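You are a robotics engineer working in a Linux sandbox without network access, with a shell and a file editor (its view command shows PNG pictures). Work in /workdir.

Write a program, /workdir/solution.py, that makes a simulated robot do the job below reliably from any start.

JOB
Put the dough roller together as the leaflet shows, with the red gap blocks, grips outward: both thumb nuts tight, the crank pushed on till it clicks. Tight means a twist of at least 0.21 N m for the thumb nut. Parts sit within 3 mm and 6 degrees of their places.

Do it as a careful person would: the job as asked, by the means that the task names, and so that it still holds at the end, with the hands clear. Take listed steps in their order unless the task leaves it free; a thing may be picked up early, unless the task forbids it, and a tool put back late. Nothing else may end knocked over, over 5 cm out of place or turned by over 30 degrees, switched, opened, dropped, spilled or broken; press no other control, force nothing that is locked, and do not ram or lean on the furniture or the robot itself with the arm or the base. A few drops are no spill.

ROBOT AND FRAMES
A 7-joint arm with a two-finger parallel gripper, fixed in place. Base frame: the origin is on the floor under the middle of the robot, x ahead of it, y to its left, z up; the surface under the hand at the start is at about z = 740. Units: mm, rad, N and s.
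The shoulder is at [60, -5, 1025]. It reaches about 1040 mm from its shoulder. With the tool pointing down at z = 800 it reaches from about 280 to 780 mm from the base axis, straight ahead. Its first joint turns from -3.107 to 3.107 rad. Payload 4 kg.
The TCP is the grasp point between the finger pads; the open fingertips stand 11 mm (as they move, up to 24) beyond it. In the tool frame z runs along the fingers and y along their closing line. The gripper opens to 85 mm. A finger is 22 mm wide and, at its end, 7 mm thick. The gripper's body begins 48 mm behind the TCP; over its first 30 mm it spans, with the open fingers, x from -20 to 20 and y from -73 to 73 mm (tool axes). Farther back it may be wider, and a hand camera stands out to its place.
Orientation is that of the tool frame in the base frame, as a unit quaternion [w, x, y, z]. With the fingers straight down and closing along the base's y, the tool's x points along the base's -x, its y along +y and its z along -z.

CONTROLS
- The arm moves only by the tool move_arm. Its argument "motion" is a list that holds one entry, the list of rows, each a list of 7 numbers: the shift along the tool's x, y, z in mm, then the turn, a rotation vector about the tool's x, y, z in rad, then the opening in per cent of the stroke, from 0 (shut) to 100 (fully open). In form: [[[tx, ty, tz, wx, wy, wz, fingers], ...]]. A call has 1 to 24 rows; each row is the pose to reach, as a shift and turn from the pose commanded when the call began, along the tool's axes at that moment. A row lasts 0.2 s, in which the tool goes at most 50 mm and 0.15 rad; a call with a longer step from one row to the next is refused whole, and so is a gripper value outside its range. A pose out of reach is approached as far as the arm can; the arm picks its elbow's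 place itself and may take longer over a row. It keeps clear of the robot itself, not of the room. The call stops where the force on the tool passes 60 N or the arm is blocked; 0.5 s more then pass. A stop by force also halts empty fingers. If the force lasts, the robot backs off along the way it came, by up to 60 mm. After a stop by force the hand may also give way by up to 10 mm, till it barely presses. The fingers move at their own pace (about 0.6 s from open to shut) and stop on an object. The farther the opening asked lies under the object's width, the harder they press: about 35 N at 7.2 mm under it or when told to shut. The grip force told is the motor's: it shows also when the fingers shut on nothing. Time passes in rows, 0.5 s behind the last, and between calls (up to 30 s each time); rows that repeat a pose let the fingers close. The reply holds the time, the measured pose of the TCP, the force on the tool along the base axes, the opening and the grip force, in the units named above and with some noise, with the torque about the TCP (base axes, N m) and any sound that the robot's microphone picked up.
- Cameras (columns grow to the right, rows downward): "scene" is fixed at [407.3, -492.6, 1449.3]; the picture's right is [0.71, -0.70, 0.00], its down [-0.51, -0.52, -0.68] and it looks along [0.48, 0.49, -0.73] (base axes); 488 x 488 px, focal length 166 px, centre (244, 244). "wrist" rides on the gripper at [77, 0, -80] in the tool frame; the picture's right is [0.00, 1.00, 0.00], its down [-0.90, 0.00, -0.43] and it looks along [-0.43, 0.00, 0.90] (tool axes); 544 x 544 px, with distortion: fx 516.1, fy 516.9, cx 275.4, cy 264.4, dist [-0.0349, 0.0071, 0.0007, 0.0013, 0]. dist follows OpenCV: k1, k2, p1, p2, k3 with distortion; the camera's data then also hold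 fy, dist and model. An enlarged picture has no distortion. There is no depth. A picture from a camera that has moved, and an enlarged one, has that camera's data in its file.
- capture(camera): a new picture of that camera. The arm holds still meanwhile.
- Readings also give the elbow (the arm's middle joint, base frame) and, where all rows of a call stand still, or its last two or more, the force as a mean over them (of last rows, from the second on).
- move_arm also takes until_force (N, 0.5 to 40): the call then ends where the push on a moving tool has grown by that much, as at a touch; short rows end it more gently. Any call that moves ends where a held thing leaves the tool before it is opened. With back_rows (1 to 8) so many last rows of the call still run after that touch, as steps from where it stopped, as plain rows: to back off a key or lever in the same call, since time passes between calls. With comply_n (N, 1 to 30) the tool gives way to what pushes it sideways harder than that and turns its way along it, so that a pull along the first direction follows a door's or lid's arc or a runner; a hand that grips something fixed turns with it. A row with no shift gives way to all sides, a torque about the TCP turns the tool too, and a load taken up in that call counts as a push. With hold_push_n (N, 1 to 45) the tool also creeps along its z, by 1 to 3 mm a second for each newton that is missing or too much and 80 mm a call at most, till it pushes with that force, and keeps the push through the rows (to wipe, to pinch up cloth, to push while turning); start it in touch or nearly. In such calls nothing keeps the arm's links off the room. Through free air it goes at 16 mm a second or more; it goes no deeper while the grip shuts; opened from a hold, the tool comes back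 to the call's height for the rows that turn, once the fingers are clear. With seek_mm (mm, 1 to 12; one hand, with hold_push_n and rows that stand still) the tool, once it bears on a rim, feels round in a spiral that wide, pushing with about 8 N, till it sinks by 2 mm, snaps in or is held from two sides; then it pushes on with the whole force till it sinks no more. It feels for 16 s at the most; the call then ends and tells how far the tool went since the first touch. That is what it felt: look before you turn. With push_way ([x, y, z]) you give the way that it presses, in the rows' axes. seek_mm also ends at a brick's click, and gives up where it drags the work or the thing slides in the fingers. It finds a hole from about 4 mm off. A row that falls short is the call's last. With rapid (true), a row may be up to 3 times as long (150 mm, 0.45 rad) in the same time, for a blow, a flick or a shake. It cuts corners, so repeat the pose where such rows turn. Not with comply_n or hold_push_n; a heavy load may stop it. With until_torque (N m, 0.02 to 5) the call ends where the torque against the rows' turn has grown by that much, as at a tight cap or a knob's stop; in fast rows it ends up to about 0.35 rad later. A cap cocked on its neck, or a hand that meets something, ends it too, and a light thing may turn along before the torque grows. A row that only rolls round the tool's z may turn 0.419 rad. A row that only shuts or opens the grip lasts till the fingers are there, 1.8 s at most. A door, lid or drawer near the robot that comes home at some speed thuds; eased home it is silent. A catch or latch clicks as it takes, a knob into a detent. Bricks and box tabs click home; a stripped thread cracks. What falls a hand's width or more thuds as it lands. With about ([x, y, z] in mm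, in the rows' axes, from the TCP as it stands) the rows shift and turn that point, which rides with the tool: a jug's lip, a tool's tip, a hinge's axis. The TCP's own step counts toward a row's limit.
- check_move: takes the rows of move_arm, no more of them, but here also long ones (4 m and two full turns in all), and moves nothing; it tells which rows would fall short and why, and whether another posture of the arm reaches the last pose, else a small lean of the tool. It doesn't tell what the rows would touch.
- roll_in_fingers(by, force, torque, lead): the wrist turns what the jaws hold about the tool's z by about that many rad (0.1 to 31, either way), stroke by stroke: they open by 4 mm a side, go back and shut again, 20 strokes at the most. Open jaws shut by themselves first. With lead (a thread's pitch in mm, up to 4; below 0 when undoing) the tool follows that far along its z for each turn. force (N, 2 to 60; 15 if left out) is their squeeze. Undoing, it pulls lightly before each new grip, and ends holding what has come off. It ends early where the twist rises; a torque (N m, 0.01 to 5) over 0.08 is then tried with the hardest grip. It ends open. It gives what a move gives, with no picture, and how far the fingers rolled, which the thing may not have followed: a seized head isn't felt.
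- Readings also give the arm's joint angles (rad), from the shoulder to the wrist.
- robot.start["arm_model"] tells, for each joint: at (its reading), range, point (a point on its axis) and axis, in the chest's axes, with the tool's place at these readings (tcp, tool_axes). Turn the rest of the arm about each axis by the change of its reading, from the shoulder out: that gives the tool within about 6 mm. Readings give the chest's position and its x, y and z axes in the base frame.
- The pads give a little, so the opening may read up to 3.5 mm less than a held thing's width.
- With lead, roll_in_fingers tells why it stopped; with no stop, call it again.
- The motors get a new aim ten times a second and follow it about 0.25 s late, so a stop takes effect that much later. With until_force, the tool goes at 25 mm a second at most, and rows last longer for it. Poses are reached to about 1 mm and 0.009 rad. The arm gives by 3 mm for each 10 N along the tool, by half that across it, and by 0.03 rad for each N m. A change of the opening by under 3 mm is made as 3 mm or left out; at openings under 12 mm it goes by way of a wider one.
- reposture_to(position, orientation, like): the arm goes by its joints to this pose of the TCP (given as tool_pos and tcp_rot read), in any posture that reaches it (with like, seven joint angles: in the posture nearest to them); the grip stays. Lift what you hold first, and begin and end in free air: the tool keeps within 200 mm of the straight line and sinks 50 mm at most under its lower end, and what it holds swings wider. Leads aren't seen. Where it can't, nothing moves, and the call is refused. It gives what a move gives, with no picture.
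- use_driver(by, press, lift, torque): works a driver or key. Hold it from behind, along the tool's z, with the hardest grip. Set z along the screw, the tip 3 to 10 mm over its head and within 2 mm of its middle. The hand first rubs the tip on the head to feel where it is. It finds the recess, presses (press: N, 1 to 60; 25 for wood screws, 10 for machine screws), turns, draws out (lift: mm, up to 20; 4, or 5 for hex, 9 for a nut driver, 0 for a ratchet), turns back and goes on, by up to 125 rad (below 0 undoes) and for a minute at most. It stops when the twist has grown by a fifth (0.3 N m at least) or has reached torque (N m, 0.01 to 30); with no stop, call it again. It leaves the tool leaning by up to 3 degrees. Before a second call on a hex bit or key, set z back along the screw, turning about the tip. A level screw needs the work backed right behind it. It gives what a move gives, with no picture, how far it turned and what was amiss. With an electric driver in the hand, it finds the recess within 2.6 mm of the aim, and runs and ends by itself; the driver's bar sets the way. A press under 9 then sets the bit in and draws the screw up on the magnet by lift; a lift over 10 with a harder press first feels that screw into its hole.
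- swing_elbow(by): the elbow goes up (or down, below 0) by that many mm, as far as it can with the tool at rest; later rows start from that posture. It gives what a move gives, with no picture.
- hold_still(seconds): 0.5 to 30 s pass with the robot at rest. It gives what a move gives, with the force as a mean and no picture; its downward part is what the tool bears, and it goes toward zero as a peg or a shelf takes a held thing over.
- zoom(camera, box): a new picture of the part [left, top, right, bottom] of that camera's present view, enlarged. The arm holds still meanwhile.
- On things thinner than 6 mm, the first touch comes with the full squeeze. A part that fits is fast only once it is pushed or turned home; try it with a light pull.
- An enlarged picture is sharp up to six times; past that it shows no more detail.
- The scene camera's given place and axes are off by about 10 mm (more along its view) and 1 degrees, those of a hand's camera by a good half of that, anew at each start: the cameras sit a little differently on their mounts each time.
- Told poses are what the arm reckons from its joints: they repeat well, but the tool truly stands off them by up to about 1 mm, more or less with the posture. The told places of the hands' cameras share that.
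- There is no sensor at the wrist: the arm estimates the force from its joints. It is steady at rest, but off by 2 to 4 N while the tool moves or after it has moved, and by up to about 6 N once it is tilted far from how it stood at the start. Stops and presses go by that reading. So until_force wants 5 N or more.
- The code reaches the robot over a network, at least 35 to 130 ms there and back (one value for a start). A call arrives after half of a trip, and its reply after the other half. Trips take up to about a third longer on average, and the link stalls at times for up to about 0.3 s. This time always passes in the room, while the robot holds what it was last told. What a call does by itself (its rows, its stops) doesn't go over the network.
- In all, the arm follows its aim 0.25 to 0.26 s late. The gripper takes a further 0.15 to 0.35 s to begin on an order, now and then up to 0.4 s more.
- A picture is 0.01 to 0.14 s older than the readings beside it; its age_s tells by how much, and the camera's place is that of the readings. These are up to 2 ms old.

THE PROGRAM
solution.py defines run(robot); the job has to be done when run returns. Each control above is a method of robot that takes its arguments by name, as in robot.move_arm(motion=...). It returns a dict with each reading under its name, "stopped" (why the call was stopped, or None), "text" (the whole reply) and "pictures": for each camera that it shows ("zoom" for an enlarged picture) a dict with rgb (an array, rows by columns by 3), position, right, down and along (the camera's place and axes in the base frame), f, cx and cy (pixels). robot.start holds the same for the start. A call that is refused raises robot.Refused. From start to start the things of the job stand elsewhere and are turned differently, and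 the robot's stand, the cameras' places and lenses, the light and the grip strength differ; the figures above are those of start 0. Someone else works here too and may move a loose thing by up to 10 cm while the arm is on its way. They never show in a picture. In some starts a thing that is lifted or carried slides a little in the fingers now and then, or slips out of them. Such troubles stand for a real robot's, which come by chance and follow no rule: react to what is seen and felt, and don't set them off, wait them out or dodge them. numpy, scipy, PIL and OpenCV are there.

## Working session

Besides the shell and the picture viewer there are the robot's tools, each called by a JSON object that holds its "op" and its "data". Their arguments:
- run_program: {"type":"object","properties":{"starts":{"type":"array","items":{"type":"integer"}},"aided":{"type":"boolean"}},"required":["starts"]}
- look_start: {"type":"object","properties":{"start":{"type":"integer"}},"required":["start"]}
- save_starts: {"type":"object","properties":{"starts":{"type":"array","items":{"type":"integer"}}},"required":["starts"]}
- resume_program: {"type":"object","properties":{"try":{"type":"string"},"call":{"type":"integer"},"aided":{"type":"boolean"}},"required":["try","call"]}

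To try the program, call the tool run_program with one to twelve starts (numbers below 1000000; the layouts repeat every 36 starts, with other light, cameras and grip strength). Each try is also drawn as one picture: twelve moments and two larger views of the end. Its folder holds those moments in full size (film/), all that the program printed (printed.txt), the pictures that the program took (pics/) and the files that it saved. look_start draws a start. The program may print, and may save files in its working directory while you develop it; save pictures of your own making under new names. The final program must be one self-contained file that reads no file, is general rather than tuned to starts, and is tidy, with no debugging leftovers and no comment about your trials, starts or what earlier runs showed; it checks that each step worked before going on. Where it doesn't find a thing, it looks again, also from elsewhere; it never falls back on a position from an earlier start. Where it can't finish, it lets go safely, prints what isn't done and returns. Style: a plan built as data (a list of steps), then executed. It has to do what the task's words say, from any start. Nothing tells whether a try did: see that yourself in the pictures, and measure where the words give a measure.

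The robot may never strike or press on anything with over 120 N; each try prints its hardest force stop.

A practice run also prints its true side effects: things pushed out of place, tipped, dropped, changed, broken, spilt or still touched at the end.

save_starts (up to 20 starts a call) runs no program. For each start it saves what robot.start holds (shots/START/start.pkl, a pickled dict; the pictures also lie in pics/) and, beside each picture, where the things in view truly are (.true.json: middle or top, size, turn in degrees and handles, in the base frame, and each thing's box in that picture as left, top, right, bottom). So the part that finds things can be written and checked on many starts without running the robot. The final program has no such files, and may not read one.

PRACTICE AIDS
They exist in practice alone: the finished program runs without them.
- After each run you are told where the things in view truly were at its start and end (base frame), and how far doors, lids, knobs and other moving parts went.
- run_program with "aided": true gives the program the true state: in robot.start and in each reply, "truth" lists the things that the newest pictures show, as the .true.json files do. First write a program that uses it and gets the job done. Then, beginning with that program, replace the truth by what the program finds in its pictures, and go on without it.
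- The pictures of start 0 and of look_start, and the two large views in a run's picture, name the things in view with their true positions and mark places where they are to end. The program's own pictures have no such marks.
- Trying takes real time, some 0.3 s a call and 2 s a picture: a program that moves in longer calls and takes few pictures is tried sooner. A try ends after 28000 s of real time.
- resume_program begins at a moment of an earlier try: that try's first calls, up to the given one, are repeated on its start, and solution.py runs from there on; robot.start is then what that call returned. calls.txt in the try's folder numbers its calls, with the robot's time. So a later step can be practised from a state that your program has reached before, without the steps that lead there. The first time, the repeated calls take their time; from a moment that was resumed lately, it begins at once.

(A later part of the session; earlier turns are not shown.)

```bash
cd /workdir && cat src/c_edges.py src/e_arm.py dev/collect_main.py
```

```text
# ---------------------------------------------------------------- fitting shapes to pictures

def cross_matrix(v):
    return np.cross(np.eye(3), v[:, None, :])


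class View:
    """An undistorted picture of the hand camera. `mount` is the camera's error on its mount."""

    def __init__(self, picture, mount, hand=()):
        self.rgb = np.asarray(picture["rgb"])
        self.size = self.rgb.shape[0]
        self.f, self.centre = picture["f"], np.array([picture["cx"], picture["cy"]]) - 0.5
        u, _, vt = np.linalg.svd(np.c_[picture["right"], picture["down"], picture["along"]])
        self.told = pose(u @ vt, picture["position"])
        self.mount, self.hand = mount, list(hand)
        log = np.log(cv2.GaussianBlur(self.rgb.astype(np.float32), (0, 0), 0.8) + 12)
        r, g, b = log.transpose(2, 0, 1)
        self.tones = np.dstack([(r + g + b) / 3, 1.5 * (r - g), 1.2 * (g - b)])

    @property
    def camera(self):
        return self.told @ self.mount

    @property
    def eye(self):
        return self.camera[:3, 3]

    def pixels(self, points):
        local = apply(inv(self.camera), points)
        return self.f * local[..., :2] / np.maximum(local[..., 2:], 1) + self.centre

    def ray(self, pixels):
        flat = (np.asarray(pixels, float) - self.centre) / self.f
        return unit(np.concatenate([flat, np.ones_like(flat[..., :1])], -1) @ self.camera[:3, :3].T)

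    def on_level(self, pixels, z):
        ray = self.ray(pixels)
        return self.eye + ray * ((z - self.eye[2]) / np.minimum(ray[..., 2:], -0.05))

    def scale(self, point):
        """Pixels per mm at a point."""
        return self.f / max(apply(inv(self.camera), point)[2], 20)

    def inside(self, pixels, margin=3):
        return ((pixels > margin) & (pixels < self.size - 1 - margin)).all(-1)

    def hidden(self, points, others=()):
        out = np.zeros(len(points), bool)
        for things, grow in ((self.hand, 1.5), (others, 0.3)):
            for shape, T in things:
                back = inv(T)
                out |= shape.hides(apply(back, self.eye), apply(back, points), grow)
        return out

    def silhouette(self, shape, T):
        mask = np.zeros((self.size, self.size), np.uint8)
        for solid in shape.solids:
            corners = np.clip(self.pixels(apply(T, solid.corners)), -5000, 5000)
            cv2.fillConvexPoly(mask, cv2.convexHull(np.round(corners * 4).astype(np.int32)), 1, shift=2)
        return mask > 0


class Match:
    """A shape's edge points in one view, each paired with the likeliest picture edge within `reach` mm."""

    def __init__(self, view, shape, T, others, reach):
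        points, tangents, bounding = shape.outline(apply(inv(T), view.eye))
        world, tangents = apply(T, points), tangents @ T[:3, :3].T
        pixels = view.pixels(world)
        along = view.pixels(world + 0.1 * tangents) - pixels
        self.scale = view.scale(apply(T, shape.middle))
        use = view.inside(pixels) & (np.linalg.norm(along, axis=1) > 0.025 * self.scale)
        use &= ~view.hidden(world, others)
        self.view, self.points, self.bounding = view, points[use], bounding[use]
        self.pixels, along = pixels[use], unit(along[use])
        self.normal = np.c_[-along[:, 1], along[:, 0]]
        self.found = self.strength = self.miss = np.zeros(0)
        if use.any():
            self.pair(along, max(reach * self.scale, 2.5))

    def pair(self, along, reach):
        steps = np.arange(-int(reach) - 2, int(reach) + 3)
        line = self.pixels[:, None] + steps[:, None] * self.normal[:, None]
        profile = sum(cv2.remap(self.view.tones, (line + k * along[:, None]).astype(np.float32), None,
                                cv2.INTER_LINEAR, borderMode=cv2.BORDER_REPLICATE) for k in (-2, -1, 0, 1, 2)) / 5
        slope = np.linalg.norm(profile[:, 2:] - profile[:, :-2], axis=2) / 2
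        before, here, after = slope[:, :-2], slope[:, 1:-1], slope[:, 2:]
        steps = steps[2:-2]
        peak = (here >= before) & (here > after)
        merit = peak * here / (here + 0.04) * np.exp(-0.5 * (steps / (0.6 * reach)) ** 2)
        rows, best = np.arange(len(merit)), merit.argmax(1)
        a, b, c = before[rows, best], here[rows, best], after[rows, best]
        self.miss = steps[best] + np.clip(0.5 * (a - c) / np.minimum(a - 2 * b + c, -1e-6), -0.5, 0.5)
        self.strength = peak[rows, best] * b ** 2 / (b ** 2 + 0.025 ** 2)
        self.found = (self.pixels * self.normal).sum(1) + self.miss

    def linearised(self, T):
        """Residuals in mm, and their slopes by a nudge of the shape and of the camera's mount."""
        view, camera = self.view, self.view.camera
        world = apply(T, self.points)
        local = apply(inv(camera), world)
        depth = np.maximum(local[:, 2:], 1)
        flat = local[:, :2] / depth
        residual = ((view.f * flat + view.centre) * self.normal).sum(1) - self.found
        by_local = np.c_[self.normal, -(self.normal * flat).sum(1)] * view.f / depth / self.scale
        by_world = by_local @ camera[:3, :3].T
        return (residual / self.scale, np.c_[by_world, np.cross(world - T[:3, 3], by_world)],
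                -np.c_[by_local, np.cross(local, by_local)])

    def weights(self, residual, width):
        width = max(width, 0.7 / self.scale)
        return self.strength * np.where(self.bounding, 1, 0.5) / (1 + (residual / width) ** 2) ** 2


def agreement(views, shape, T, others=()):
    """The share of the shape's visible edges that the pictures bear out."""
    hit = total = 0
    for view in views:
        m = Match(view, shape, T, others, 1.2)
        weight = np.where(m.bounding, 1, 0.35)
        hit += (weight * m.strength * np.exp(-0.5 * (m.miss / max(0.45 * m.scale, 0.9)) ** 2)).sum()
        total += weight.sum()
    return hit / (total + 5)


def fit(views, shape, T, others=(), reaches=(5, 3, 2, 1.2, 0.8), prior=None):
    """The pose near T at which the shape's edges meet those of the pictures.

    `prior` is a pose and a 6 x 6 stiffness that holds the fit to it."""
    for reach in reaches:
        matches = [m for m in (Match(v, shape, T, others, reach) for v in views) if len(m.points)]
        for width in (0.8 * reach, 0.5 * reach, 0.3 * reach):
            H = np.diag([0.05] * 3 + [0.05 * shape.radius ** 2] * 3)
            g = np.zeros(6)
            for m in matches:
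                residual, J, _ = m.linearised(T)
                w = m.weights(residual, width)
                H, g = H + (J.T * w) @ J, g + J.T @ (w * residual)
            if prior is not None:
                H, g = H + prior[1], g + prior[1] @ offset(prior[0], T)
            T = nudged(T, -np.linalg.solve(H, g))
    return T


# ---------------------------------------------------------------- the arm

SHOULDER, HAND_LENGTH, ARM_LENGTH = np.array([60, 0, 1025]), 309.5, 731


class Trouble(Exception):
    """A step could not be done this time."""


def wrist_centre(tool):
    return tool[:3, 3] - HAND_LENGTH * tool[:3, 2] - SHOULDER


def reach_left(tool):
    """How much farther (mm) the arm could stretch or fold with the tool at this pose."""
    stretch = np.linalg.norm(wrist_centre(tool))
    return min(ARM_LENGTH - stretch, stretch - 290)


def lean_of(tool):
    return angle(tool[:3, 2], -Z)


def roll_of(tool):
    """About the last joint's angle (degrees) with the elbow up: 0 has the camera on the far side."""
    upright = swing(tool[:3, 2], -Z) @ tool
    return (heading(upright[:3, 0]) - heading(wrist_centre(tool)) + 180) % 360 - 180


def tool_at(at, pointing, roll):
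    tool = shift(at) @ swing(-Z, pointing)
    way = heading(np.asarray(at) - HAND_LENGTH * unit(pointing) - SHOULDER)
    return tool @ turn(Z, way + roll + 180) @ DOWN


def within_reach(tool, spare=6):
    """The pose drawn toward the shoulder, level, till the arm reaches it."""
    centre = wrist_centre(tool)
    excess = np.linalg.norm(centre[:2]) - np.sqrt(max((ARM_LENGTH - spare) ** 2 - centre[2] ** 2, 0))
    return shift(-max(excess, 0) * unit(centre * (1, 1, 0))) @ tool


def between(A, B, mm, degrees):
    """Poses from A (left out) to B in even steps of at most that size."""
    distance, turned = gap(A, B)
    count = max(1, int(np.ceil(max(distance / mm, turned / degrees))))
    return [nudged(A, offset(A, B) * k / count) for k in range(1, count + 1)]


def dense(path, mm, degrees):
    return [T for A, B in zip(path, path[1:]) for T in between(A, B, mm, degrees)]


def arc(start, start_roll, goal, height):
    """A way up to `height`, across and down, on which the last joint keeps off its ends; and the roll at its end."""
    roll = roll_of(goal)
    if abs(roll) > 165 and roll * start_roll < 0:
        roll -= 360 * np.sign(roll)
    a, b = (np.r_[T[:2, 3], max(T[2, 3], height)] for T in (start, goal))
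    count = int(max(abs(roll - start_roll) / 75, np.linalg.norm(b - a) / 350, angle(start[:3, 2], goal[:3, 2]) / 45)) + 1
    way = [start]
    for s in np.linspace(0, 1, count + 1):
        pointing = (1 - s) * start[:3, 2] + s * goal[:3, 2]
        way.append(within_reach(tool_at(a + s * (b - a), pointing, start_roll + s * (roll - start_roll)), 2))
    way.append(goal)
    return [start] + [B for A, B in zip(way, way[1:]) if max(gap(A, B)) > 0.5], roll


class Arm:
    """The robot's controls in terms of tool poses in the base frame."""

    def __init__(self, robot):
        self.robot, self.asked = robot, STROKE
        self.take(robot.start)

    def take(self, reply):
        w, x, y, z = reply["tcp_rot"]
        self.tool = pose(Rotation.from_quat([x, y, z, w]).as_matrix(), reply["tool_pos"])
        self.opening, self.force = reply["gripper_width"], np.array(reply["wrist_force"])
        self.reply = reply
        return reply

    @property
    def roll(self):
        roll = roll_of(self.tool)
        return roll + 360 * round((np.degrees(self.reply["joint angles"][6]) - roll) / 360)

    def rows(self, poses):
        rows, last = [], np.zeros(3)
        for T in poses:
            step = inv(self.tool) @ T
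            short = rotvec(step)
            last = min(short, short - 2 * np.pi * unit(short), key=lambda w: np.linalg.norm(w - last))
            rows.append([*map(float, step[:3, 3]), *map(float, last), 100 * self.asked / STROKE])
        return [rows]

    def reaches(self, poses):
        try:
            return "fall short" not in self.robot.check_move(motion=self.rows(poses))["text"]
        except self.robot.Refused:
            return False

    def follow(self, poses, mm=45, degrees=8, **options):
        """Moves through the poses; tells whether the arm was stopped on the way."""
        steps = dense([self.tool, *poses], mm, degrees)
        for part in np.array_split(steps, -(-len(steps) // 20)):
            steps = dense([self.tool, part[0]], 48, 8.4) + list(part[1:])
            if self.take(self.robot.move_arm(motion=self.rows(steps), **options))["stopped"]:
                return True
            if gap(self.tool, part[-1])[0] > 12:
                return True
        return False

    def go(self, *poses, mm=45, degrees=8):
        """Moves through free air and comes to rest at the last pose."""
        if self.follow(poses, mm, degrees):
            raise Trouble(f"the arm was stopped on its way ({self.reply['stopped'] or 'out of reach'})")
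        distance, turned = gap(self.tool, poses[-1])
        if distance > 0.8 or turned > 0.4:
            self.follow(poses[-1:])

    def grip(self, opening):
        self.asked = float(np.clip(opening, 0, STROKE))
        self.take(self.robot.move_arm(motion=self.rows([self.tool] * 2)))

    def rest(self, seconds=0.5):
        self.take(self.robot.hold_still(seconds=seconds))

    def reposture(self, tool):
        x, y, z, w = Rotation.from_matrix(tool[:3, :3]).as_quat()
        like = [-np.radians(heading(wrist_centre(tool))), 0.5, 0, 1.3, 0, 1.3, np.radians(np.clip(roll_of(tool), -170, 170))]
        try:
            self.take(self.robot.reposture_to(position=tool[:3, 3].tolist(), orientation=[float(v) for v in (w, x, y, z)],
                                              like=[float(v) for v in like]))
        except self.robot.Refused as refusal:
            raise Trouble(f"the arm found no way ({refusal})") from None

import pickle
def aimed(point,distance,lean,roll,out=None):
    out=unit((np.array(point)-SHOULDER)*(1,1,0)) if out is None else out
    pointing=out*np.sin(np.radians(lean))-Z*np.cos(np.radians(lean))
    T=tool_at(point,pointing,roll); C=T@CAMERA
    return shift(point-distance*C[:3,2]-C[:3,3])@T
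def run(robot):
    a=Arm(robot); log=[]; truth={}
    def note(r):
        for t in r.get('truth',[]):
            k=[k for k in truth if k[0]==t['name'] and np.linalg.norm(np.array(k[1])-t['centre'])<12]
            truth[k[0] if k else (t['name'],tuple(t['centre']))]=t
    note(robot.start)
    def snap(tag,point=None,radius=None):
        box=[0,0,544,544]
        if point is not None:
            l=apply(inv(a.tool@CAMERA),point); c=516*l[:2]/l[2]+(275,264); h=min(516*radius/l[2],272); c=np.clip(c,h,544-h)
            box=[float(x) for x in (*(c-h),*(c+h))]
        r=robot.zoom(camera='wrist',box=box); note(r)
        p=dict(r['pictures']['zoom']); p['rgb']=cv2.imencode('.png',np.ascontiguousarray(p['rgb']))[1]
        log.append(dict(tag=tag,pic=p,tool=a.tool,opening=a.opening,q=a.reply['joint angles'],truth=r.get('truth'),point=point,t=a.reply['time_s']))
    def travel(T,h):
        path,roll=arc(a.tool,a.roll,T,h)
        if len(path)<2: return True
        if not a.reaches(path[1:]): print('no reach',T[:3,3].round(),roll,a.roll,robot.check_move(motion=a.rows(path[1:]))['text']); return False
        a.go(*path[1:]); return True
    ys=[-310,0,310][::1 if a.tool[1,3]<0 else -1]
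    for i,y in enumerate(ys):
        for x,z,lean in [(640,1290,10),(560,1270,40)][::1 if i%2==0 else -1]:
            T=turn(Y,-lean)@turn(Z,180)@DOWN; T=shift(np.array([x,y,z])-(T@CAMERA)[:3,3])@T
            if travel(T,1100): snap('survey')
    sr=[t for t in truth.values() if 'steel' in t['name']][0]['centre']
    lf=([t for t in truth.values() if 'leaflet' in t['name']]+[dict(centre=[sr[0]+361,sr[1]-280],yaw=-90)])[0]
    L=shift(*lf['centre'][:2],740)@turn(Z,lf['yaw'])@shift(0,-97,0)
    fr=[t for t in truth.values() if 'frame' in t['name']][0]
    F=shift(*fr['centre'][:2],740)@turn(Z,fr['yaw'])
    def ok(T): return reach_left(T)>5 and all(clearance(s,T,o,To,25)>20 for s in (WRIST,fingers(85)) for o,To in ((LEAFLET,L),(FRAME,F)))
    def looks(tag,point,dist,radius,n):
        point=np.array(point,float); done=[]
        for k in range(n):
            c=[]
            for lean in (0,12,24,36):
                for roll in range(-150,151,30):
                    T=aimed(point,dist,lean,roll); d=(T@CAMERA)[:3,2]
                    if 14<angle(d,-Z)<45 and all(angle(d,e)>30 for e in done): c.append((lean*2+abs(roll-a.roll)*.2+abs(roll)*.1,lean,roll,T,d))
            for _,lean,roll,T,d in sorted(c,key=lambda x:x[0]):
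                if ok(T) and travel(T,max(T[2,3],a.tool[2,3],1000)):
                    snap(tag,point,radius); done.append(d); break
            else: print('no view',tag)
    looks('frame',F[:3,3]+(0,0,60),370,160,4)
    for k,t in sorted(truth.items(),key=lambda kt:kt[1]['centre'][1]):
        rad={'steel roller':130,'feed table':100,'red gap block':50,'top bridge':120,'thumb nut':45,'roller crank':70}.get(t['name'])
        if rad: looks(t['name'],truth[k]['centre'],270,rad,2)
    pickle.dump(dict(log=log,truth=list(truth.values())),open('data.pkl','wb'))
```

{"op": "run_program", "data": {"starts": [13,15,16,21,24,26,34], "aided": true}}

```text
start 13: the program ran to its end; ended at 122 s after 103 calls; force stops 0; side effects: none; picture: runs/013_start13/film.png
truly, at the start (base frame, mm): dough roller frame middle [562.0, 182.0, 813.0], turned -63.0 degrees; steel roller middle [538.0, 469.0, 768.0], turned -180.0 degrees; wooden roller middle [613.0, 479.0, 768.0], turned -180.0 degrees; feed table middle [717.0, 441.0, 789.0], turned -93.0 degrees; red gap block middle [611.0, 1.0, 764.0], turned -96.0 degrees; red gap block middle [768.0, 3.0, 764.0], turned 110.0 degrees; top bridge middle [750.0, -149.0, 760.0], turned 93.0 degrees; thumb nut middle [546.0, 27.0, 757.0], turned -19.0 degrees; thumb nut middle [453.0, -4.0, 747.0], turned 73.0 degrees; roller crank middle [646.0, -83.0, 761.0], turned 0.0 degrees
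truly, at the end (base frame, mm): dough roller frame middle [562.0, 182.0, 813.0], turned -63.0 degrees; steel roller middle [538.0, 469.0, 768.0], turned -180.0 degrees; wooden roller middle [613.0, 479.0, 768.0], turned -180.0 degrees; feed table middle [717.0, 441.0, 789.0], turned -93.0 degrees; thumb nut middle [546.0, 27.0, 757.0], turned -19.0 degrees; thumb nut middle [453.0, -4.0, 747.0], turned 73.0 degrees; roller board middle [632.0, 469.0, 755.0], turned -90.0 degrees

start 15: the program ran to its end; ended at 113 s after 98 calls; force stops 0; side effects: none; picture: runs/013_start15/film.png
truly, at the start (base frame, mm): dough roller frame middle [730.0, -48.0, 813.0], turned 145.0 degrees; steel roller middle [759.0, -320.0, 768.0], turned -1.0 degrees; wooden roller middle [684.0, -329.0, 768.0], turned -1.0 degrees; feed table middle [605.0, -245.0, 789.0], turned -65.0 degrees; red gap block middle [656.0, 163.0, 764.0], turned 69.0 degrees; red gap block middle [686.0, 107.0, 754.0], turned 121.0 degrees; top bridge middle [572.0, 230.0, 765.0], turned 90.0 degrees; thumb nut middle [846.0, 157.0, 747.0], turned -55.0 degrees; thumb nut middle [750.0, 146.0, 757.0], turned 142.0 degrees; roller crank middle [655.0, 233.0, 761.0], turned 180.0 degrees; dough roller leaflet middle [407.0, 45.0, 873.0], turned 92.0 degrees; crank board middle [670.0, 230.0, 745.0], turned 90.0 degrees; blue gap block middle [715.0, 261.0, 763.0], turned -90.0 degrees; blue gap block middle [715.0, 319.0, 763.0], turned 90.0 degrees
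truly, at the end (base frame, mm): dough roller frame middle [730.0, -48.0, 813.0], turned 145.0 degrees; steel roller middle [759.0, -320.0, 768.0], turned -1.0 degrees; wooden roller middle [684.0, -329.0, 768.0], turned -1.0 degrees; feed table middle [605.0, -245.0, 789.0], turned -65.0 degrees; red gap block middle [656.0, 163.0, 764.0], turned 69.0 degrees; red gap block middle [686.0, 107.0, 754.0], turned 121.0 degrees; top bridge middle [572.0, 230.0, 765.0], turned 90.0 degrees; thumb nut middle [846.0, 157.0, 747.0], turned -55.0 degrees; thumb nut middle [750.0, 146.0, 757.0], turned 142.0 degrees; roller crank middle [655.0, 233.0, 761.0], turned 180.0 degrees; blue gap block middle [715.0, 261.0, 763.0], turned -90.0 degrees; crank board middle [670.0, 230.0, 745.0], turned 90.0 degrees; blue gap block middle [715.0, 319.0, 763.0], turned 90.0 degrees; dough roller leaflet middle [407.0, 45.0, 873.0], turned 92.0 degrees
no view frame

start 16: the program ran to its end; ended at 107 s after 94 calls; force stops 0; side effects: none; picture: runs/013_start16/film.png
truly, at the start (base frame, mm): dough roller frame middle [647.0, -102.0, 813.0], turned 178.0 degrees; steel roller middle [665.0, -372.0, 768.0], turned -2.0 degrees; wooden roller middle [590.0, -379.0, 768.0], turned -2.0 degrees; feed table middle [512.0, -437.0, 789.0], turned -90.0 degrees; red gap block middle [480.0, 53.0, 756.0], turned -67.0 degrees; red gap block middle [662.0, 255.0, 764.0], turned 137.0 degrees; top bridge middle [473.0, 201.0, 765.0], turned 93.0 degrees; thumb nut middle [632.0, 129.0, 757.0], turned 178.0 degrees; thumb nut middle [688.0, 11.0, 747.0], turned -102.0 degrees; roller crank middle [555.0, 208.0, 761.0], turned -177.0 degrees; dough roller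 leaflet middle [306.0, -102.0, 873.0], turned 91.0 degrees; roller board middle [571.0, -369.0, 755.0], turned 88.0 degrees
truly, at the end (base frame, mm): dough roller frame middle [647.0, -102.0, 813.0], turned 178.0 degrees; steel roller middle [665.0, -372.0, 768.0], turned -2.0 degrees; wooden roller middle [590.0, -379.0, 768.0], turned -2.0 degrees; feed table middle [512.0, -437.0, 789.0], turned -90.0 degrees; red gap block middle [480.0, 53.0, 756.0], turned -67.0 degrees; red gap block middle [662.0, 255.0, 764.0], turned 137.0 degrees; top bridge middle [473.0, 201.0, 765.0], turned 93.0 degrees; thumb nut middle [632.0, 129.0, 757.0], turned 178.0 degrees; thumb nut middle [688.0, 11.0, 747.0], turned -102.0 degrees; roller crank middle [555.0, 208.0, 761.0], turned -177.0 degrees; blue gap block middle [611.0, 297.0, 763.0], turned 93.0 degrees; blue gap block middle [614.0, 239.0, 763.0], turned -87.0 degrees; crank board middle [571.0, 206.0, 745.0], turned 93.0 degrees

start 21: the program ran to its end; ended at 109 s after 98 calls; force stops 0; side effects: none; picture: runs/013_start21/film.png
truly, at the start (base frame, mm): dough roller frame middle [593.0, 31.0, 813.0], turned -134.0 degrees; steel roller middle [538.0, 305.0, 768.0], turned -179.0 degrees; wooden roller middle [613.0, 316.0, 768.0], turned -179.0 degrees; feed table middle [737.0, 346.0, 768.0], turned 18.0 degrees; red gap block middle [626.0, -400.0, 764.0], turned -31.0 degrees; red gap block middle [620.0, -233.0, 764.0], turned -50.0 degrees; top bridge middle [725.0, -302.0, 765.0], turned -90.0 degrees; thumb nut middle [562.0, -197.0, 757.0], turned 146.0 degrees; thumb nut middle [506.0, -127.0, 747.0], turned -12.0 degrees; roller crank middle [643.0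, -305.0, 761.0], turned 0.0 degrees; blue gap block middle [582.0, -333.0, 763.0], turned 90.0 degrees; crank board middle [627.0, -302.0, 745.0], turned -90.0 degrees; blue gap block middle [582.0, -390.0, 763.0], turned -90.0 degrees
truly, at the end (base frame, mm): dough roller frame middle [593.0, 31.0, 813.0], turned -134.0 degrees; steel roller middle [538.0, 305.0, 768.0], turned -179.0 degrees; wooden roller middle [613.0, 316.0, 768.0], turned -179.0 degrees; feed table middle [737.0, 346.0, 768.0], turned 18.0 degrees; red gap block middle [626.0, -400.0, 764.0], turned -31.0 degrees; red gap block middle [620.0, -233.0, 764.0], turned -50.0 degrees; top bridge middle [725.0, -302.0, 765.0], turned -90.0 degrees; thumb nut middle [562.0, -197.0, 757.0], turned 146.0 degrees; thumb nut middle [506.0, -127.0, 747.0], turned -12.0 degrees; roller crank middle [643.0, -305.0, 761.0], turned 0.0 degrees; roller board middle [632.0, 306.0, 755.0], turned -89.0 degrees; dough roller leaflet middle [896.0, -8.0, 873.0], turned -88.0 degrees

start 24: the program ran to its end; ended at 117 s after 103 calls; force stops 0; side effects: none; picture: runs/013_start24/film.png
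truly, at the start (base frame, mm): dough roller frame middle [635.0, 97.0, 813.0], turned 12.0 degrees; steel roller middle [588.0, 328.0, 768.0], turned 177.0 degrees; wooden roller middle [663.0, 334.0, 768.0], turned 177.0 degrees; feed table middle [803.0, 367.0, 775.0], turned 105.0 degrees; red gap block middle [649.0, -149.0, 764.0], turned -149.0 degrees; red gap block middle [635.0, -210.0, 764.0], turned -90.0 degrees; top bridge middle [790.0, -217.0, 765.0], turned -95.0 degrees; thumb nut middle [552.0, -243.0, 757.0], turned -20.0 degrees; thumb nut middle [490.0, -95.0, 747.0], turned 69.0 degrees; roller crank middle [696.0, -233.0, 761.0], turned 0.0 degrees; roller board middle [681.0, 322.0, 755.0], turned -93.0 degrees
truly, at the end (base frame, mm): dough roller frame middle [635.0, 97.0, 813.0], turned 12.0 degrees; steel roller middle [588.0, 328.0, 768.0], turned 177.0 degrees; wooden roller middle [663.0, 334.0, 768.0], turned 177.0 degrees; feed table middle [803.0, 367.0, 775.0], turned 105.0 degrees; red gap block middle [649.0, -149.0, 764.0], turned -149.0 degrees; red gap block middle [635.0, -210.0, 764.0], turned -90.0 degrees; top bridge middle [790.0, -217.0, 765.0], turned -95.0 degrees; thumb nut middle [552.0, -243.0, 757.0], turned -20.0 degrees; thumb nut middle [490.0, -95.0, 747.0], turned 69.0 degrees; roller crank middle [696.0, -233.0, 761.0], turned 0.0 degrees; roller board middle [681.0, 322.0, 755.0], turned -93.0 degrees; dough roller leaflet middle [945.0, 63.0, 873.0], turned -90.0 degrees

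start 26: the program ran to its end; ended at 104 s after 100 calls; force stops 0; side effects: none; picture: runs/013_start26/film.png
truly, at the start (base frame, mm): dough roller frame middle [612.0, -46.0, 813.0], turned -81.0 degrees; steel roller middle [764.0, -290.0, 768.0], turned 0.0 degrees; wooden roller middle [689.0, -300.0, 768.0], turned 0.0 degrees; feed table middle [544.0, -348.0, 775.0], turned -58.0 degrees; red gap block middle [608.0, 361.0, 764.0], turned 29.0 degrees; red gap block middle [646.0, 151.0, 750.0], turned 46.0 degrees; top bridge middle [542.0, 319.0, 765.0], turned -90.0 degrees; thumb nut middle [775.0, 110.0, 747.0], turned -13.0 degrees; thumb nut middle [739.0, 229.0, 757.0], turned -21.0 degrees; roller crank middle [655.0, 283.0, 761.0], turned 180.0 degrees; dough roller leaflet middle [405.0, -23.0, 873.0], turned 88.0 degrees
truly, at the end (base frame, mm): dough roller frame middle [612.0, -46.0, 813.0], turned -81.0 degrees; steel roller middle [764.0, -290.0, 768.0], turned 0.0 degrees; wooden roller middle [689.0, -300.0, 768.0], turned 0.0 degrees; feed table middle [544.0, -348.0, 775.0], turned -58.0 degrees; red gap block middle [608.0, 361.0, 764.0], turned 29.0 degrees; red gap block middle [646.0, 151.0, 750.0], turned 46.0 degrees; top bridge middle [542.0, 319.0, 765.0], turned -90.0 degrees; thumb nut middle [775.0, 110.0, 747.0], turned -13.0 degrees; thumb nut middle [739.0, 229.0, 757.0], turned -21.0 degrees; roller crank middle [655.0, 283.0, 761.0], turned 180.0 degrees; blue gap block middle [715.0, 369.0, 763.0], turned 90.0 degrees; blue gap block middle [715.0, 311.0, 763.0], turned -90.0 degrees; crank board middle [670.0, 280.0, 745.0], turned 90.0 degrees

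start 34: the program ran to its end; ended at 120 s after 102 calls; force stops 0; side effects: none; picture: runs/013_start34/film.png
truly, at the start (base frame, mm): dough roller frame middle [632.0, 158.0, 813.0], turned 157.0 degrees; steel roller middle [665.0, -113.0, 768.0], turned 0.0 degrees; wooden roller middle [590.0, -123.0, 768.0], turned 0.0 degrees; feed table middle [490.0, -57.0, 789.0], turned 46.0 degrees; red gap block middle [574.0, 378.0, 764.0], turned -24.0 degrees; red gap block middle [669.0, 544.0, 764.0], turned -144.0 degrees; top bridge middle [429.0, 519.0, 760.0], turned -100.0 degrees; thumb nut middle [772.0, 327.0, 747.0], turned -136.0 degrees; thumb nut middle [701.0, 318.0, 747.0], turned -125.0 degrees; roller crank middle [555.0, 483.0, 761.0], turned 180.0 degrees; dough roller leaflet middle [313.0, 165.0, 873.0], turned 91.0 degrees
truly, at the end (base frame, mm): dough roller frame middle [632.0, 158.0, 813.0], turned 157.0 degrees; red gap block middle [574.0, 378.0, 764.0], turned -24.0 degrees; red gap block middle [669.0, 544.0, 764.0], turned -144.0 degrees; top bridge middle [429.0, 519.0, 760.0], turned -100.0 degrees; thumb nut middle [701.0, 318.0, 747.0], turned -125.0 degrees; roller crank middle [555.0, 483.0, 761.0], turned 180.0 degrees; blue gap block middle [615.0, 511.0, 763.0], turned -90.0 degrees; blue gap block middle [615.0, 569.0, 763.0], turned 90.0 degrees; crank board middle [570.0, 480.0, 745.0], turned 90.0 degrees
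no reach [ 653.  237. 1054.] 53.603266357609215 46.77710849958902 would fall short: row 2 (row 2: joint 6 at its end (1 is at the shoulder); short by 4.0 mm and 0.017 rad; another posture of the arm reaches the last pose)
no reach [ 610.  237. 1054.] 82.1196012322871 46.77710849958902 would fall short: row 2 (row 2: joint 6 at its end (1 is at the shoulder); short by 6.0 mm and 0.017 rad; another posture of the arm reaches the last pose)
no view frame
```

```bash
cd /workdir && cat dev/tab.py dev/mont.py && sed -n 1,40p dev/dims.py && python dev/tab.py | cut -c1-330 | head -40
```

```text
import json,collections
T=collections.defaultdict(list)
for s in range(36):
    th={}
    for cam in ['scene','wrist']:
        for t in json.load(open(f'shots/{s}/pics/000_{cam}.true.json'))['things']:
            th[(t['name'],tuple(t['centre']))]=t
    for t in th.values(): T[t['name']].append((s,t))
for n,l in T.items():
    print(n,len(l),set(tuple(t['size']) for s,t in l), set(k for s,t in l for k in t))
    print('; '.join(f"{s}:{[int(x) for x in t['centre']]} y{int(t['yaw'])} t{t['tilt']}".replace(', ',',') for s,t in l))
import sys, numpy as np, cv2
# mont.py out cols size [r] files
out=sys.argv[1]; cols=int(sys.argv[2]); size=int(sys.argv[3]); fs=sys.argv[4:]
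rot=fs[0]=='r'
if rot: fs=fs[1:]
ims=[]
for f in fs:
    im=cv2.imread(f)
    if rot: im=im[::-1,::-1].copy()
    im=cv2.resize(im,(size,size),interpolation=cv2.INTER_AREA if size<im.shape[0] else cv2.INTER_CUBIC)
    lab=f.split('/'); lab=(lab[-3][-8:] if len(lab)>2 else '')+' '+lab[-1][:-4]
    cv2.putText(im,lab,(3,14),0,0.45,(255,0,255),1); ims.append(im)
while len(ims)%cols: ims.append(np.zeros_like(ims[0]))
cv2.imwrite(out,np.vstack([np.hstack(ims[i:i+cols]) for i in range(0,len(ims),cols)]))
import sys; sys.path.insert(0,'/workdir/dev')
exec(open('/workdir/src/a_geom.py').read()); exec(open('/workdir/src/c_edges.py').read())
import pickle
def draw(view,things,col=(255,0,255),scale=1,others=()):
    im=cv2.resize(np.ascontiguousarray(view.rgb),None,fx=scale,fy=scale,interpolation=cv2.INTER_CUBIC)
    for shape,T in things:
        m=Match(view,shape,T,others,1)
        for p,b in zip(m.pixels,m.bounding):
            p=(p+0.5)*scale-0.5
            cv2.circle(im,tuple(np.round(p*8).astype(int)),8,col if b else (0,255,255),-1,cv2.LINE_AA,3)
    return im
def save(name,ims,cols):
    ims=list(ims)
    while len(ims)%cols: ims.append(np.zeros_like(ims[0]))
    cv2.imwrite(name,np.vstack([np.hstack(ims[i:i+cols]) for i in range(0,len(ims),cols)])[:,:,::-1])
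def fitdims(views,make,P,T,free,mount=None,reaches=(6,4,3,2,1.5,1,1,.7,.7),tprior=None,verbose=True,reg=0.3):
    P=dict(P); P0=dict(P)
    for reach in reaches:
        S=make(**P); 
        ms=[Match(v,S,T,(),reach) for v in views]; ms=[m for m in ms if len(m.points)]
        Js=[]
        S2={k:make(**{**P,k:P[k]+1e-3}) for k in free}
        for m in ms:
            eye=apply(inv(T),m.view.eye); cols=[]
            for k in free:
                p2=S2[k].outline(eye)[0]
                from scipy.spatial import cKDTree
                d,i=cKDTree(p2).query(m.points)
                dp=np.where(d[:,None]<0.01,(p2[i]-m.points)/1e-3,0)
                cols.append(dp@T[:3,:3].T)
            Js.append(cols)
        n=12+len(free); x=np.zeros(n)
        rows=[]
        for m,cols in zip(ms,Js):
            r,J,Jc=m.linearised(T)
            Jp=np.array([(J[:,:3]*c).sum(1) for c in cols]).reshape(len(free),len(r)).T
            rows.append((m,r,np.c_[J,Jc if mount is not None else 0*Jc,Jp]))
        for width in (0.8,0.5,0.3):
            H=np.diag([.01]*3+[10]*3+[.01]*3+[100]*3+[reg]*len(free)); g=np.zeros(n)
            g[12:]=reg*np.array([P[k]-P0[k] for k in free])
dough roller frame 36 {(190.0, 135.0, 146.0)} {'foot_top_z', 'yaw', 'box', 'centre', 'size', 'tilt', 'name'}
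0:[535,-82,813] y77 t0; 1:[649,-39,813] y86 t0; 2:[538,-65,813] y-64 t0; 3:[617,70,813] y177 t0; 4:[528,7,813] y-122 t0; 5:[613,-135,813] y76 t0; 6:[612,-80,813] y-93 t0; 7:[602,-52,813] y178 t0; 8:[627,-52,813] y21 t0; 9:[661,84,813] y-90 t0; 10:[608,31,813] y-173 t0; 11:[610,-66,813] y166 t0; 12:[687,-74,813] y-86 t0; 13:[562,
steel roller 36 {(36.0, 36.0, 186.0)} {'foot_top_z', 'yaw', 'box', 'centre', 'size', 'tilt', 'name'}
0:[664,-340,768] y0 t90; 1:[664,-294,768] y3 t90; 2:[664,-387,768] y0 t90; 3:[710,-230,768] y-2 t90; 4:[664,-240,768] y0 t90; 5:[714,-390,768] y0 t90; 6:[713,-352,768] y2 t90; 7:[711,-340,768] y-4 t90; 8:[714,-340,768] y0 t90; 9:[538,409,768] y178 t90; 10:[713,-273,768] y-4 t90; 11:[661,-340,768] y-1 t90; 12:[715,-397,768] y-2 t
wooden roller 36 {(36.0, 36.0, 166.0)} {'foot_top_z', 'yaw', 'box', 'centre', 'size', 'tilt', 'name'}
0:[589,-350,768] y0 t90; 1:[590,-308,768] y4 t90; 2:[589,-398,768] y0 t90; 3:[635,-238,768] y-2 t90; 4:[589,-250,768] y0 t90; 5:[639,-400,768] y0 t90; 6:[639,-365,768] y2 t90; 7:[635,-345,768] y-4 t90; 8:[639,-350,768] y0 t90; 9:[613,416,768] y178 t90; 10:[637,-278,768] y-4 t90; 11:[586,-349,768] y-1 t90; 12:[640,-404,768] y-2 t
feed table 36 {(116.0, 54.0, 78.0)} {'foot_top_z', 'yaw', 'box', 'centre', 'size', 'tilt', 'name'}
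0:[437,-354,770] y-38 t68; 1:[545,-407,768] y-53 t67; 2:[470,-425,789] y-170 t0; 3:[485,-284,789] y76 t0; 4:[476,-309,789] y-15 t0; 5:[506,-345,789] y-106 t0; 6:[560,-301,789] y-107 t0; 7:[485,-368,775] y178 t85; 8:[491,-410,784] y51 t110; 9:[754,297,762] y-97 t77; 10:[556,-220,789] y81 t0; 11:[468,-360,789] y-105 t0; 12:[513,-4
red gap block 66 {(32.0, 20.0, 28.0)} {'foot_top_z', 'yaw', 'box', 'centre', 'size', 'tilt', 'name'}
0:[454,133,764] y53 t0; 0:[555,111,750] y170 t90; 1:[548,403,764] y-164 t0; 2:[489,243,764] y-111 t0; 2:[573,256,764] y79 t0; 3:[597,244,764] y146 t0; 3:[666,237,764] y128 t0; 4:[542,244,764] y63 t0; 4:[659,401,764] y-69 t0; 5:[617,51,750] y44 t90; 5:[617,256,764] y-112 t0; 6:[661,154,764] y-93 t0; 6:[549,95,750] y22 t90; 7:[602
top bridge 35 {(174.0, 64.0, 30.0)} {'foot_top_z', 'yaw', 'box', 'centre', 'size', 'tilt', 'name'}
0:[452,262,765] y-83 t0; 1:[427,382,760] y-74 t4; 2:[404,223,755] y88 t29; 3:[500,380,760] y-80 t4; 4:[472,330,765] y90 t0; 5:[472,228,760] y-145 t4; 6:[523,250,765] y87 t0; 7:[513,236,765] y89 t0; 8:[506,175,760] y88 t4; 9:[732,-165,765] y-90 t0; 10:[507,335,765] y90 t0; 11:[426,286,760] y118 t4; 12:[522,180,765] y90 t0; 13:[75
thumb nut 59 {(30.0, 30.0, 15.0)} {'foot_top_z', 'yaw', 'box', 'centre', 'size', 'tilt', 'name'}
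0:[687,147,757] y-149 t0; 0:[628,68,747] y101 t0; 3:[716,181,747] y24 t0; 3:[796,239,747] y-38 t0; 4:[734,184,747] y-34 t0; 4:[680,294,757] y-43 t0; 5:[736,192,757] y-97 t0; 5:[701,28,747] y122 t0; 6:[774,175,747] y86 t0; 6:[695,202,757] y164 t0; 7:[786,169,747] y138 t0; 7:[708,78,747] y-119 t0; 8:[824,66,747] y-18 t0; 8:[714,16
roller crank 36 {(59.0, 22.0, 67.0)} {'foot_top_z', 'yaw', 'box', 'centre', 'size', 'tilt', 'name'}
0:[554,247,761] y-178 t90; 1:[552,306,761] y-177 t90; 2:[555,183,761] y180 t90; 3:[605,333,761] y180 t90; 4:[554,333,761] y180 t90; 5:[605,183,761] y180 t90; 6:[606,250,761] y177 t90; 7:[596,239,761] y179 t90; 8:[605,233,761] y180 t90; 9:[650,-169,761] y0 t90; 10:[598,350,761] y180 t90; 11:[544,228,761] y180 t90; 12:[604,183,761
crank board 16 {(230.0, 280.0, 10.0)} {'foot_top_z', 'yaw', 'box', 'centre', 'size', 'tilt', 'name'}
0:[570,244,745] y92 t0; 2:[570,180,745] y90 t0; 3:[620,330,745] y90 t0; 5:[620,180,745] y90 t0; 6:[621,245,745] y87 t0; 10:[613,347,745] y90 t0; 15:[670,230,745] y90 t0; 18:[570,330,745] y90 t0; 20:[570,280,745] y90 t0; 21:[627,-302,745] y-90 t0; 23:[620,180,745] y90 t0; 25:[620,230,745] y90 t0; 27:[620,230,745] y90 t0; 28:[565,
dough roller leaflet 31 {(420.0, 193.0, 265.0)} {'foot_top_z', 'yaw', 'box', 'centre', 'size', 'tilt', 'name'}
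0:[305,-63,873] y92 t0; 1:[302,-9,873] y92 t0; 3:[352,12,873] y89 t0; 4:[305,40,873] y90 t0; 5:[355,-110,873] y90 t0; 6:[355,-69,873] y92 t0; 7:[355,-60,873] y90 t0; 8:[355,-60,873] y90 t0; 10:[347,5,873] y90 t0; 11:[305,-60,873] y90 t0; 12:[355,-110,873] y90 t0; 14:[305,-60,873] y90 t0; 15:[407,45,873] y92 t0; 16:[306,-102,873]
blue gap block 28 {(32.0, 20.0, 26.0)} {'foot_top_z', 'yaw', 'box', 'centre', 'size', 'tilt', 'name'}
0:[614,277,763] y-88 t0; 0:[612,334,763] y92 t0; 2:[615,269,763] y90 t0; 2:[615,211,763] y-90 t0; 3:[665,361,763] y-90 t0; 3:[665,419,763] y90 t0; 5:[665,211,763] y-90 t0; 5:[665,269,763] y90 t0; 6:[670,332,763] y87 t0; 15:[715,261,763] y-90 t0; 15:[715,319,763] y90 t0; 18:[615,361,763] y-90 t0; 18:[615,419,763] y90 t0; 20:[615,
roller board 17 {(230.0, 280.0, 30.0)} {'foot_top_z', 'yaw', 'box', 'centre', 'size', 'tilt', 'name'}
1:[570,-300,755] y93 t0; 4:[570,-240,755] y90 t0; 7:[617,-333,755] y86 t0; 8:[620,-340,755] y90 t0; 10:[619,-266,755] y86 t0; 11:[567,-338,755] y89 t0; 12:[621,-393,755] y88 t0; 14:[565,-346,755] y89 t0; 16:[571,-369,755] y88 t0; 17:[568,-331,755] y93 t0; 19:[611,-310,755] y89 t0; 22:[661,-318,755] y92 t0; 24:[681,322,755] y-93 
```

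```bash
cd /workdir && cat > dev/data.py <<'E'
import pickle,glob,sys,os
os.environ['OMP_NUM_THREADS']='1'
import numpy as np, cv2
def starts():
    out={}
    for f in sorted(glob.glob('/workdir/runs/01[1-3]_start*/data.pkl')): out[int(f.split('start')[1].split('/')[0])]=f
    return out
def load(s):
    d=pickle.load(open(starts()[s],'rb'))
    for e in d['log']: e['pic']['rgb']=cv2.imdecode(e['pic']['rgb'],1)
    return d
def save(name,ims,cols,size=None):
    ims=[cv2.resize(i,(size,size),interpolation=cv2.INTER_AREA) if size else i for i in ims]
    ims=[np.dstack([i]*3) if i.ndim==2 else i for i in ims]
    while len(ims)%cols: ims.append(np.zeros_like(ims[0]))
    cv2.imwrite(name,np.vstack([np.hstack(ims[i:i+cols]) for i in range(0,len(ims),cols)])[:,:,::-1])
E
python - <<'E'
import sys; sys.path.insert(0,'dev')
from data import *
print(sorted(starts()))
ims=[]
for s in (0,9):
    d=load(s); ims+=[e['pic']['rgb'] for e in d['log'] if e['tag']=='survey']
save('dev/m.png',ims,4,480)
E
```

```text
[0, 1, 2, 3, 4, 5, 6, 7, 8, 9, 10, 11, 13, 15, 16, 21, 24, 26, 32, 34]
```

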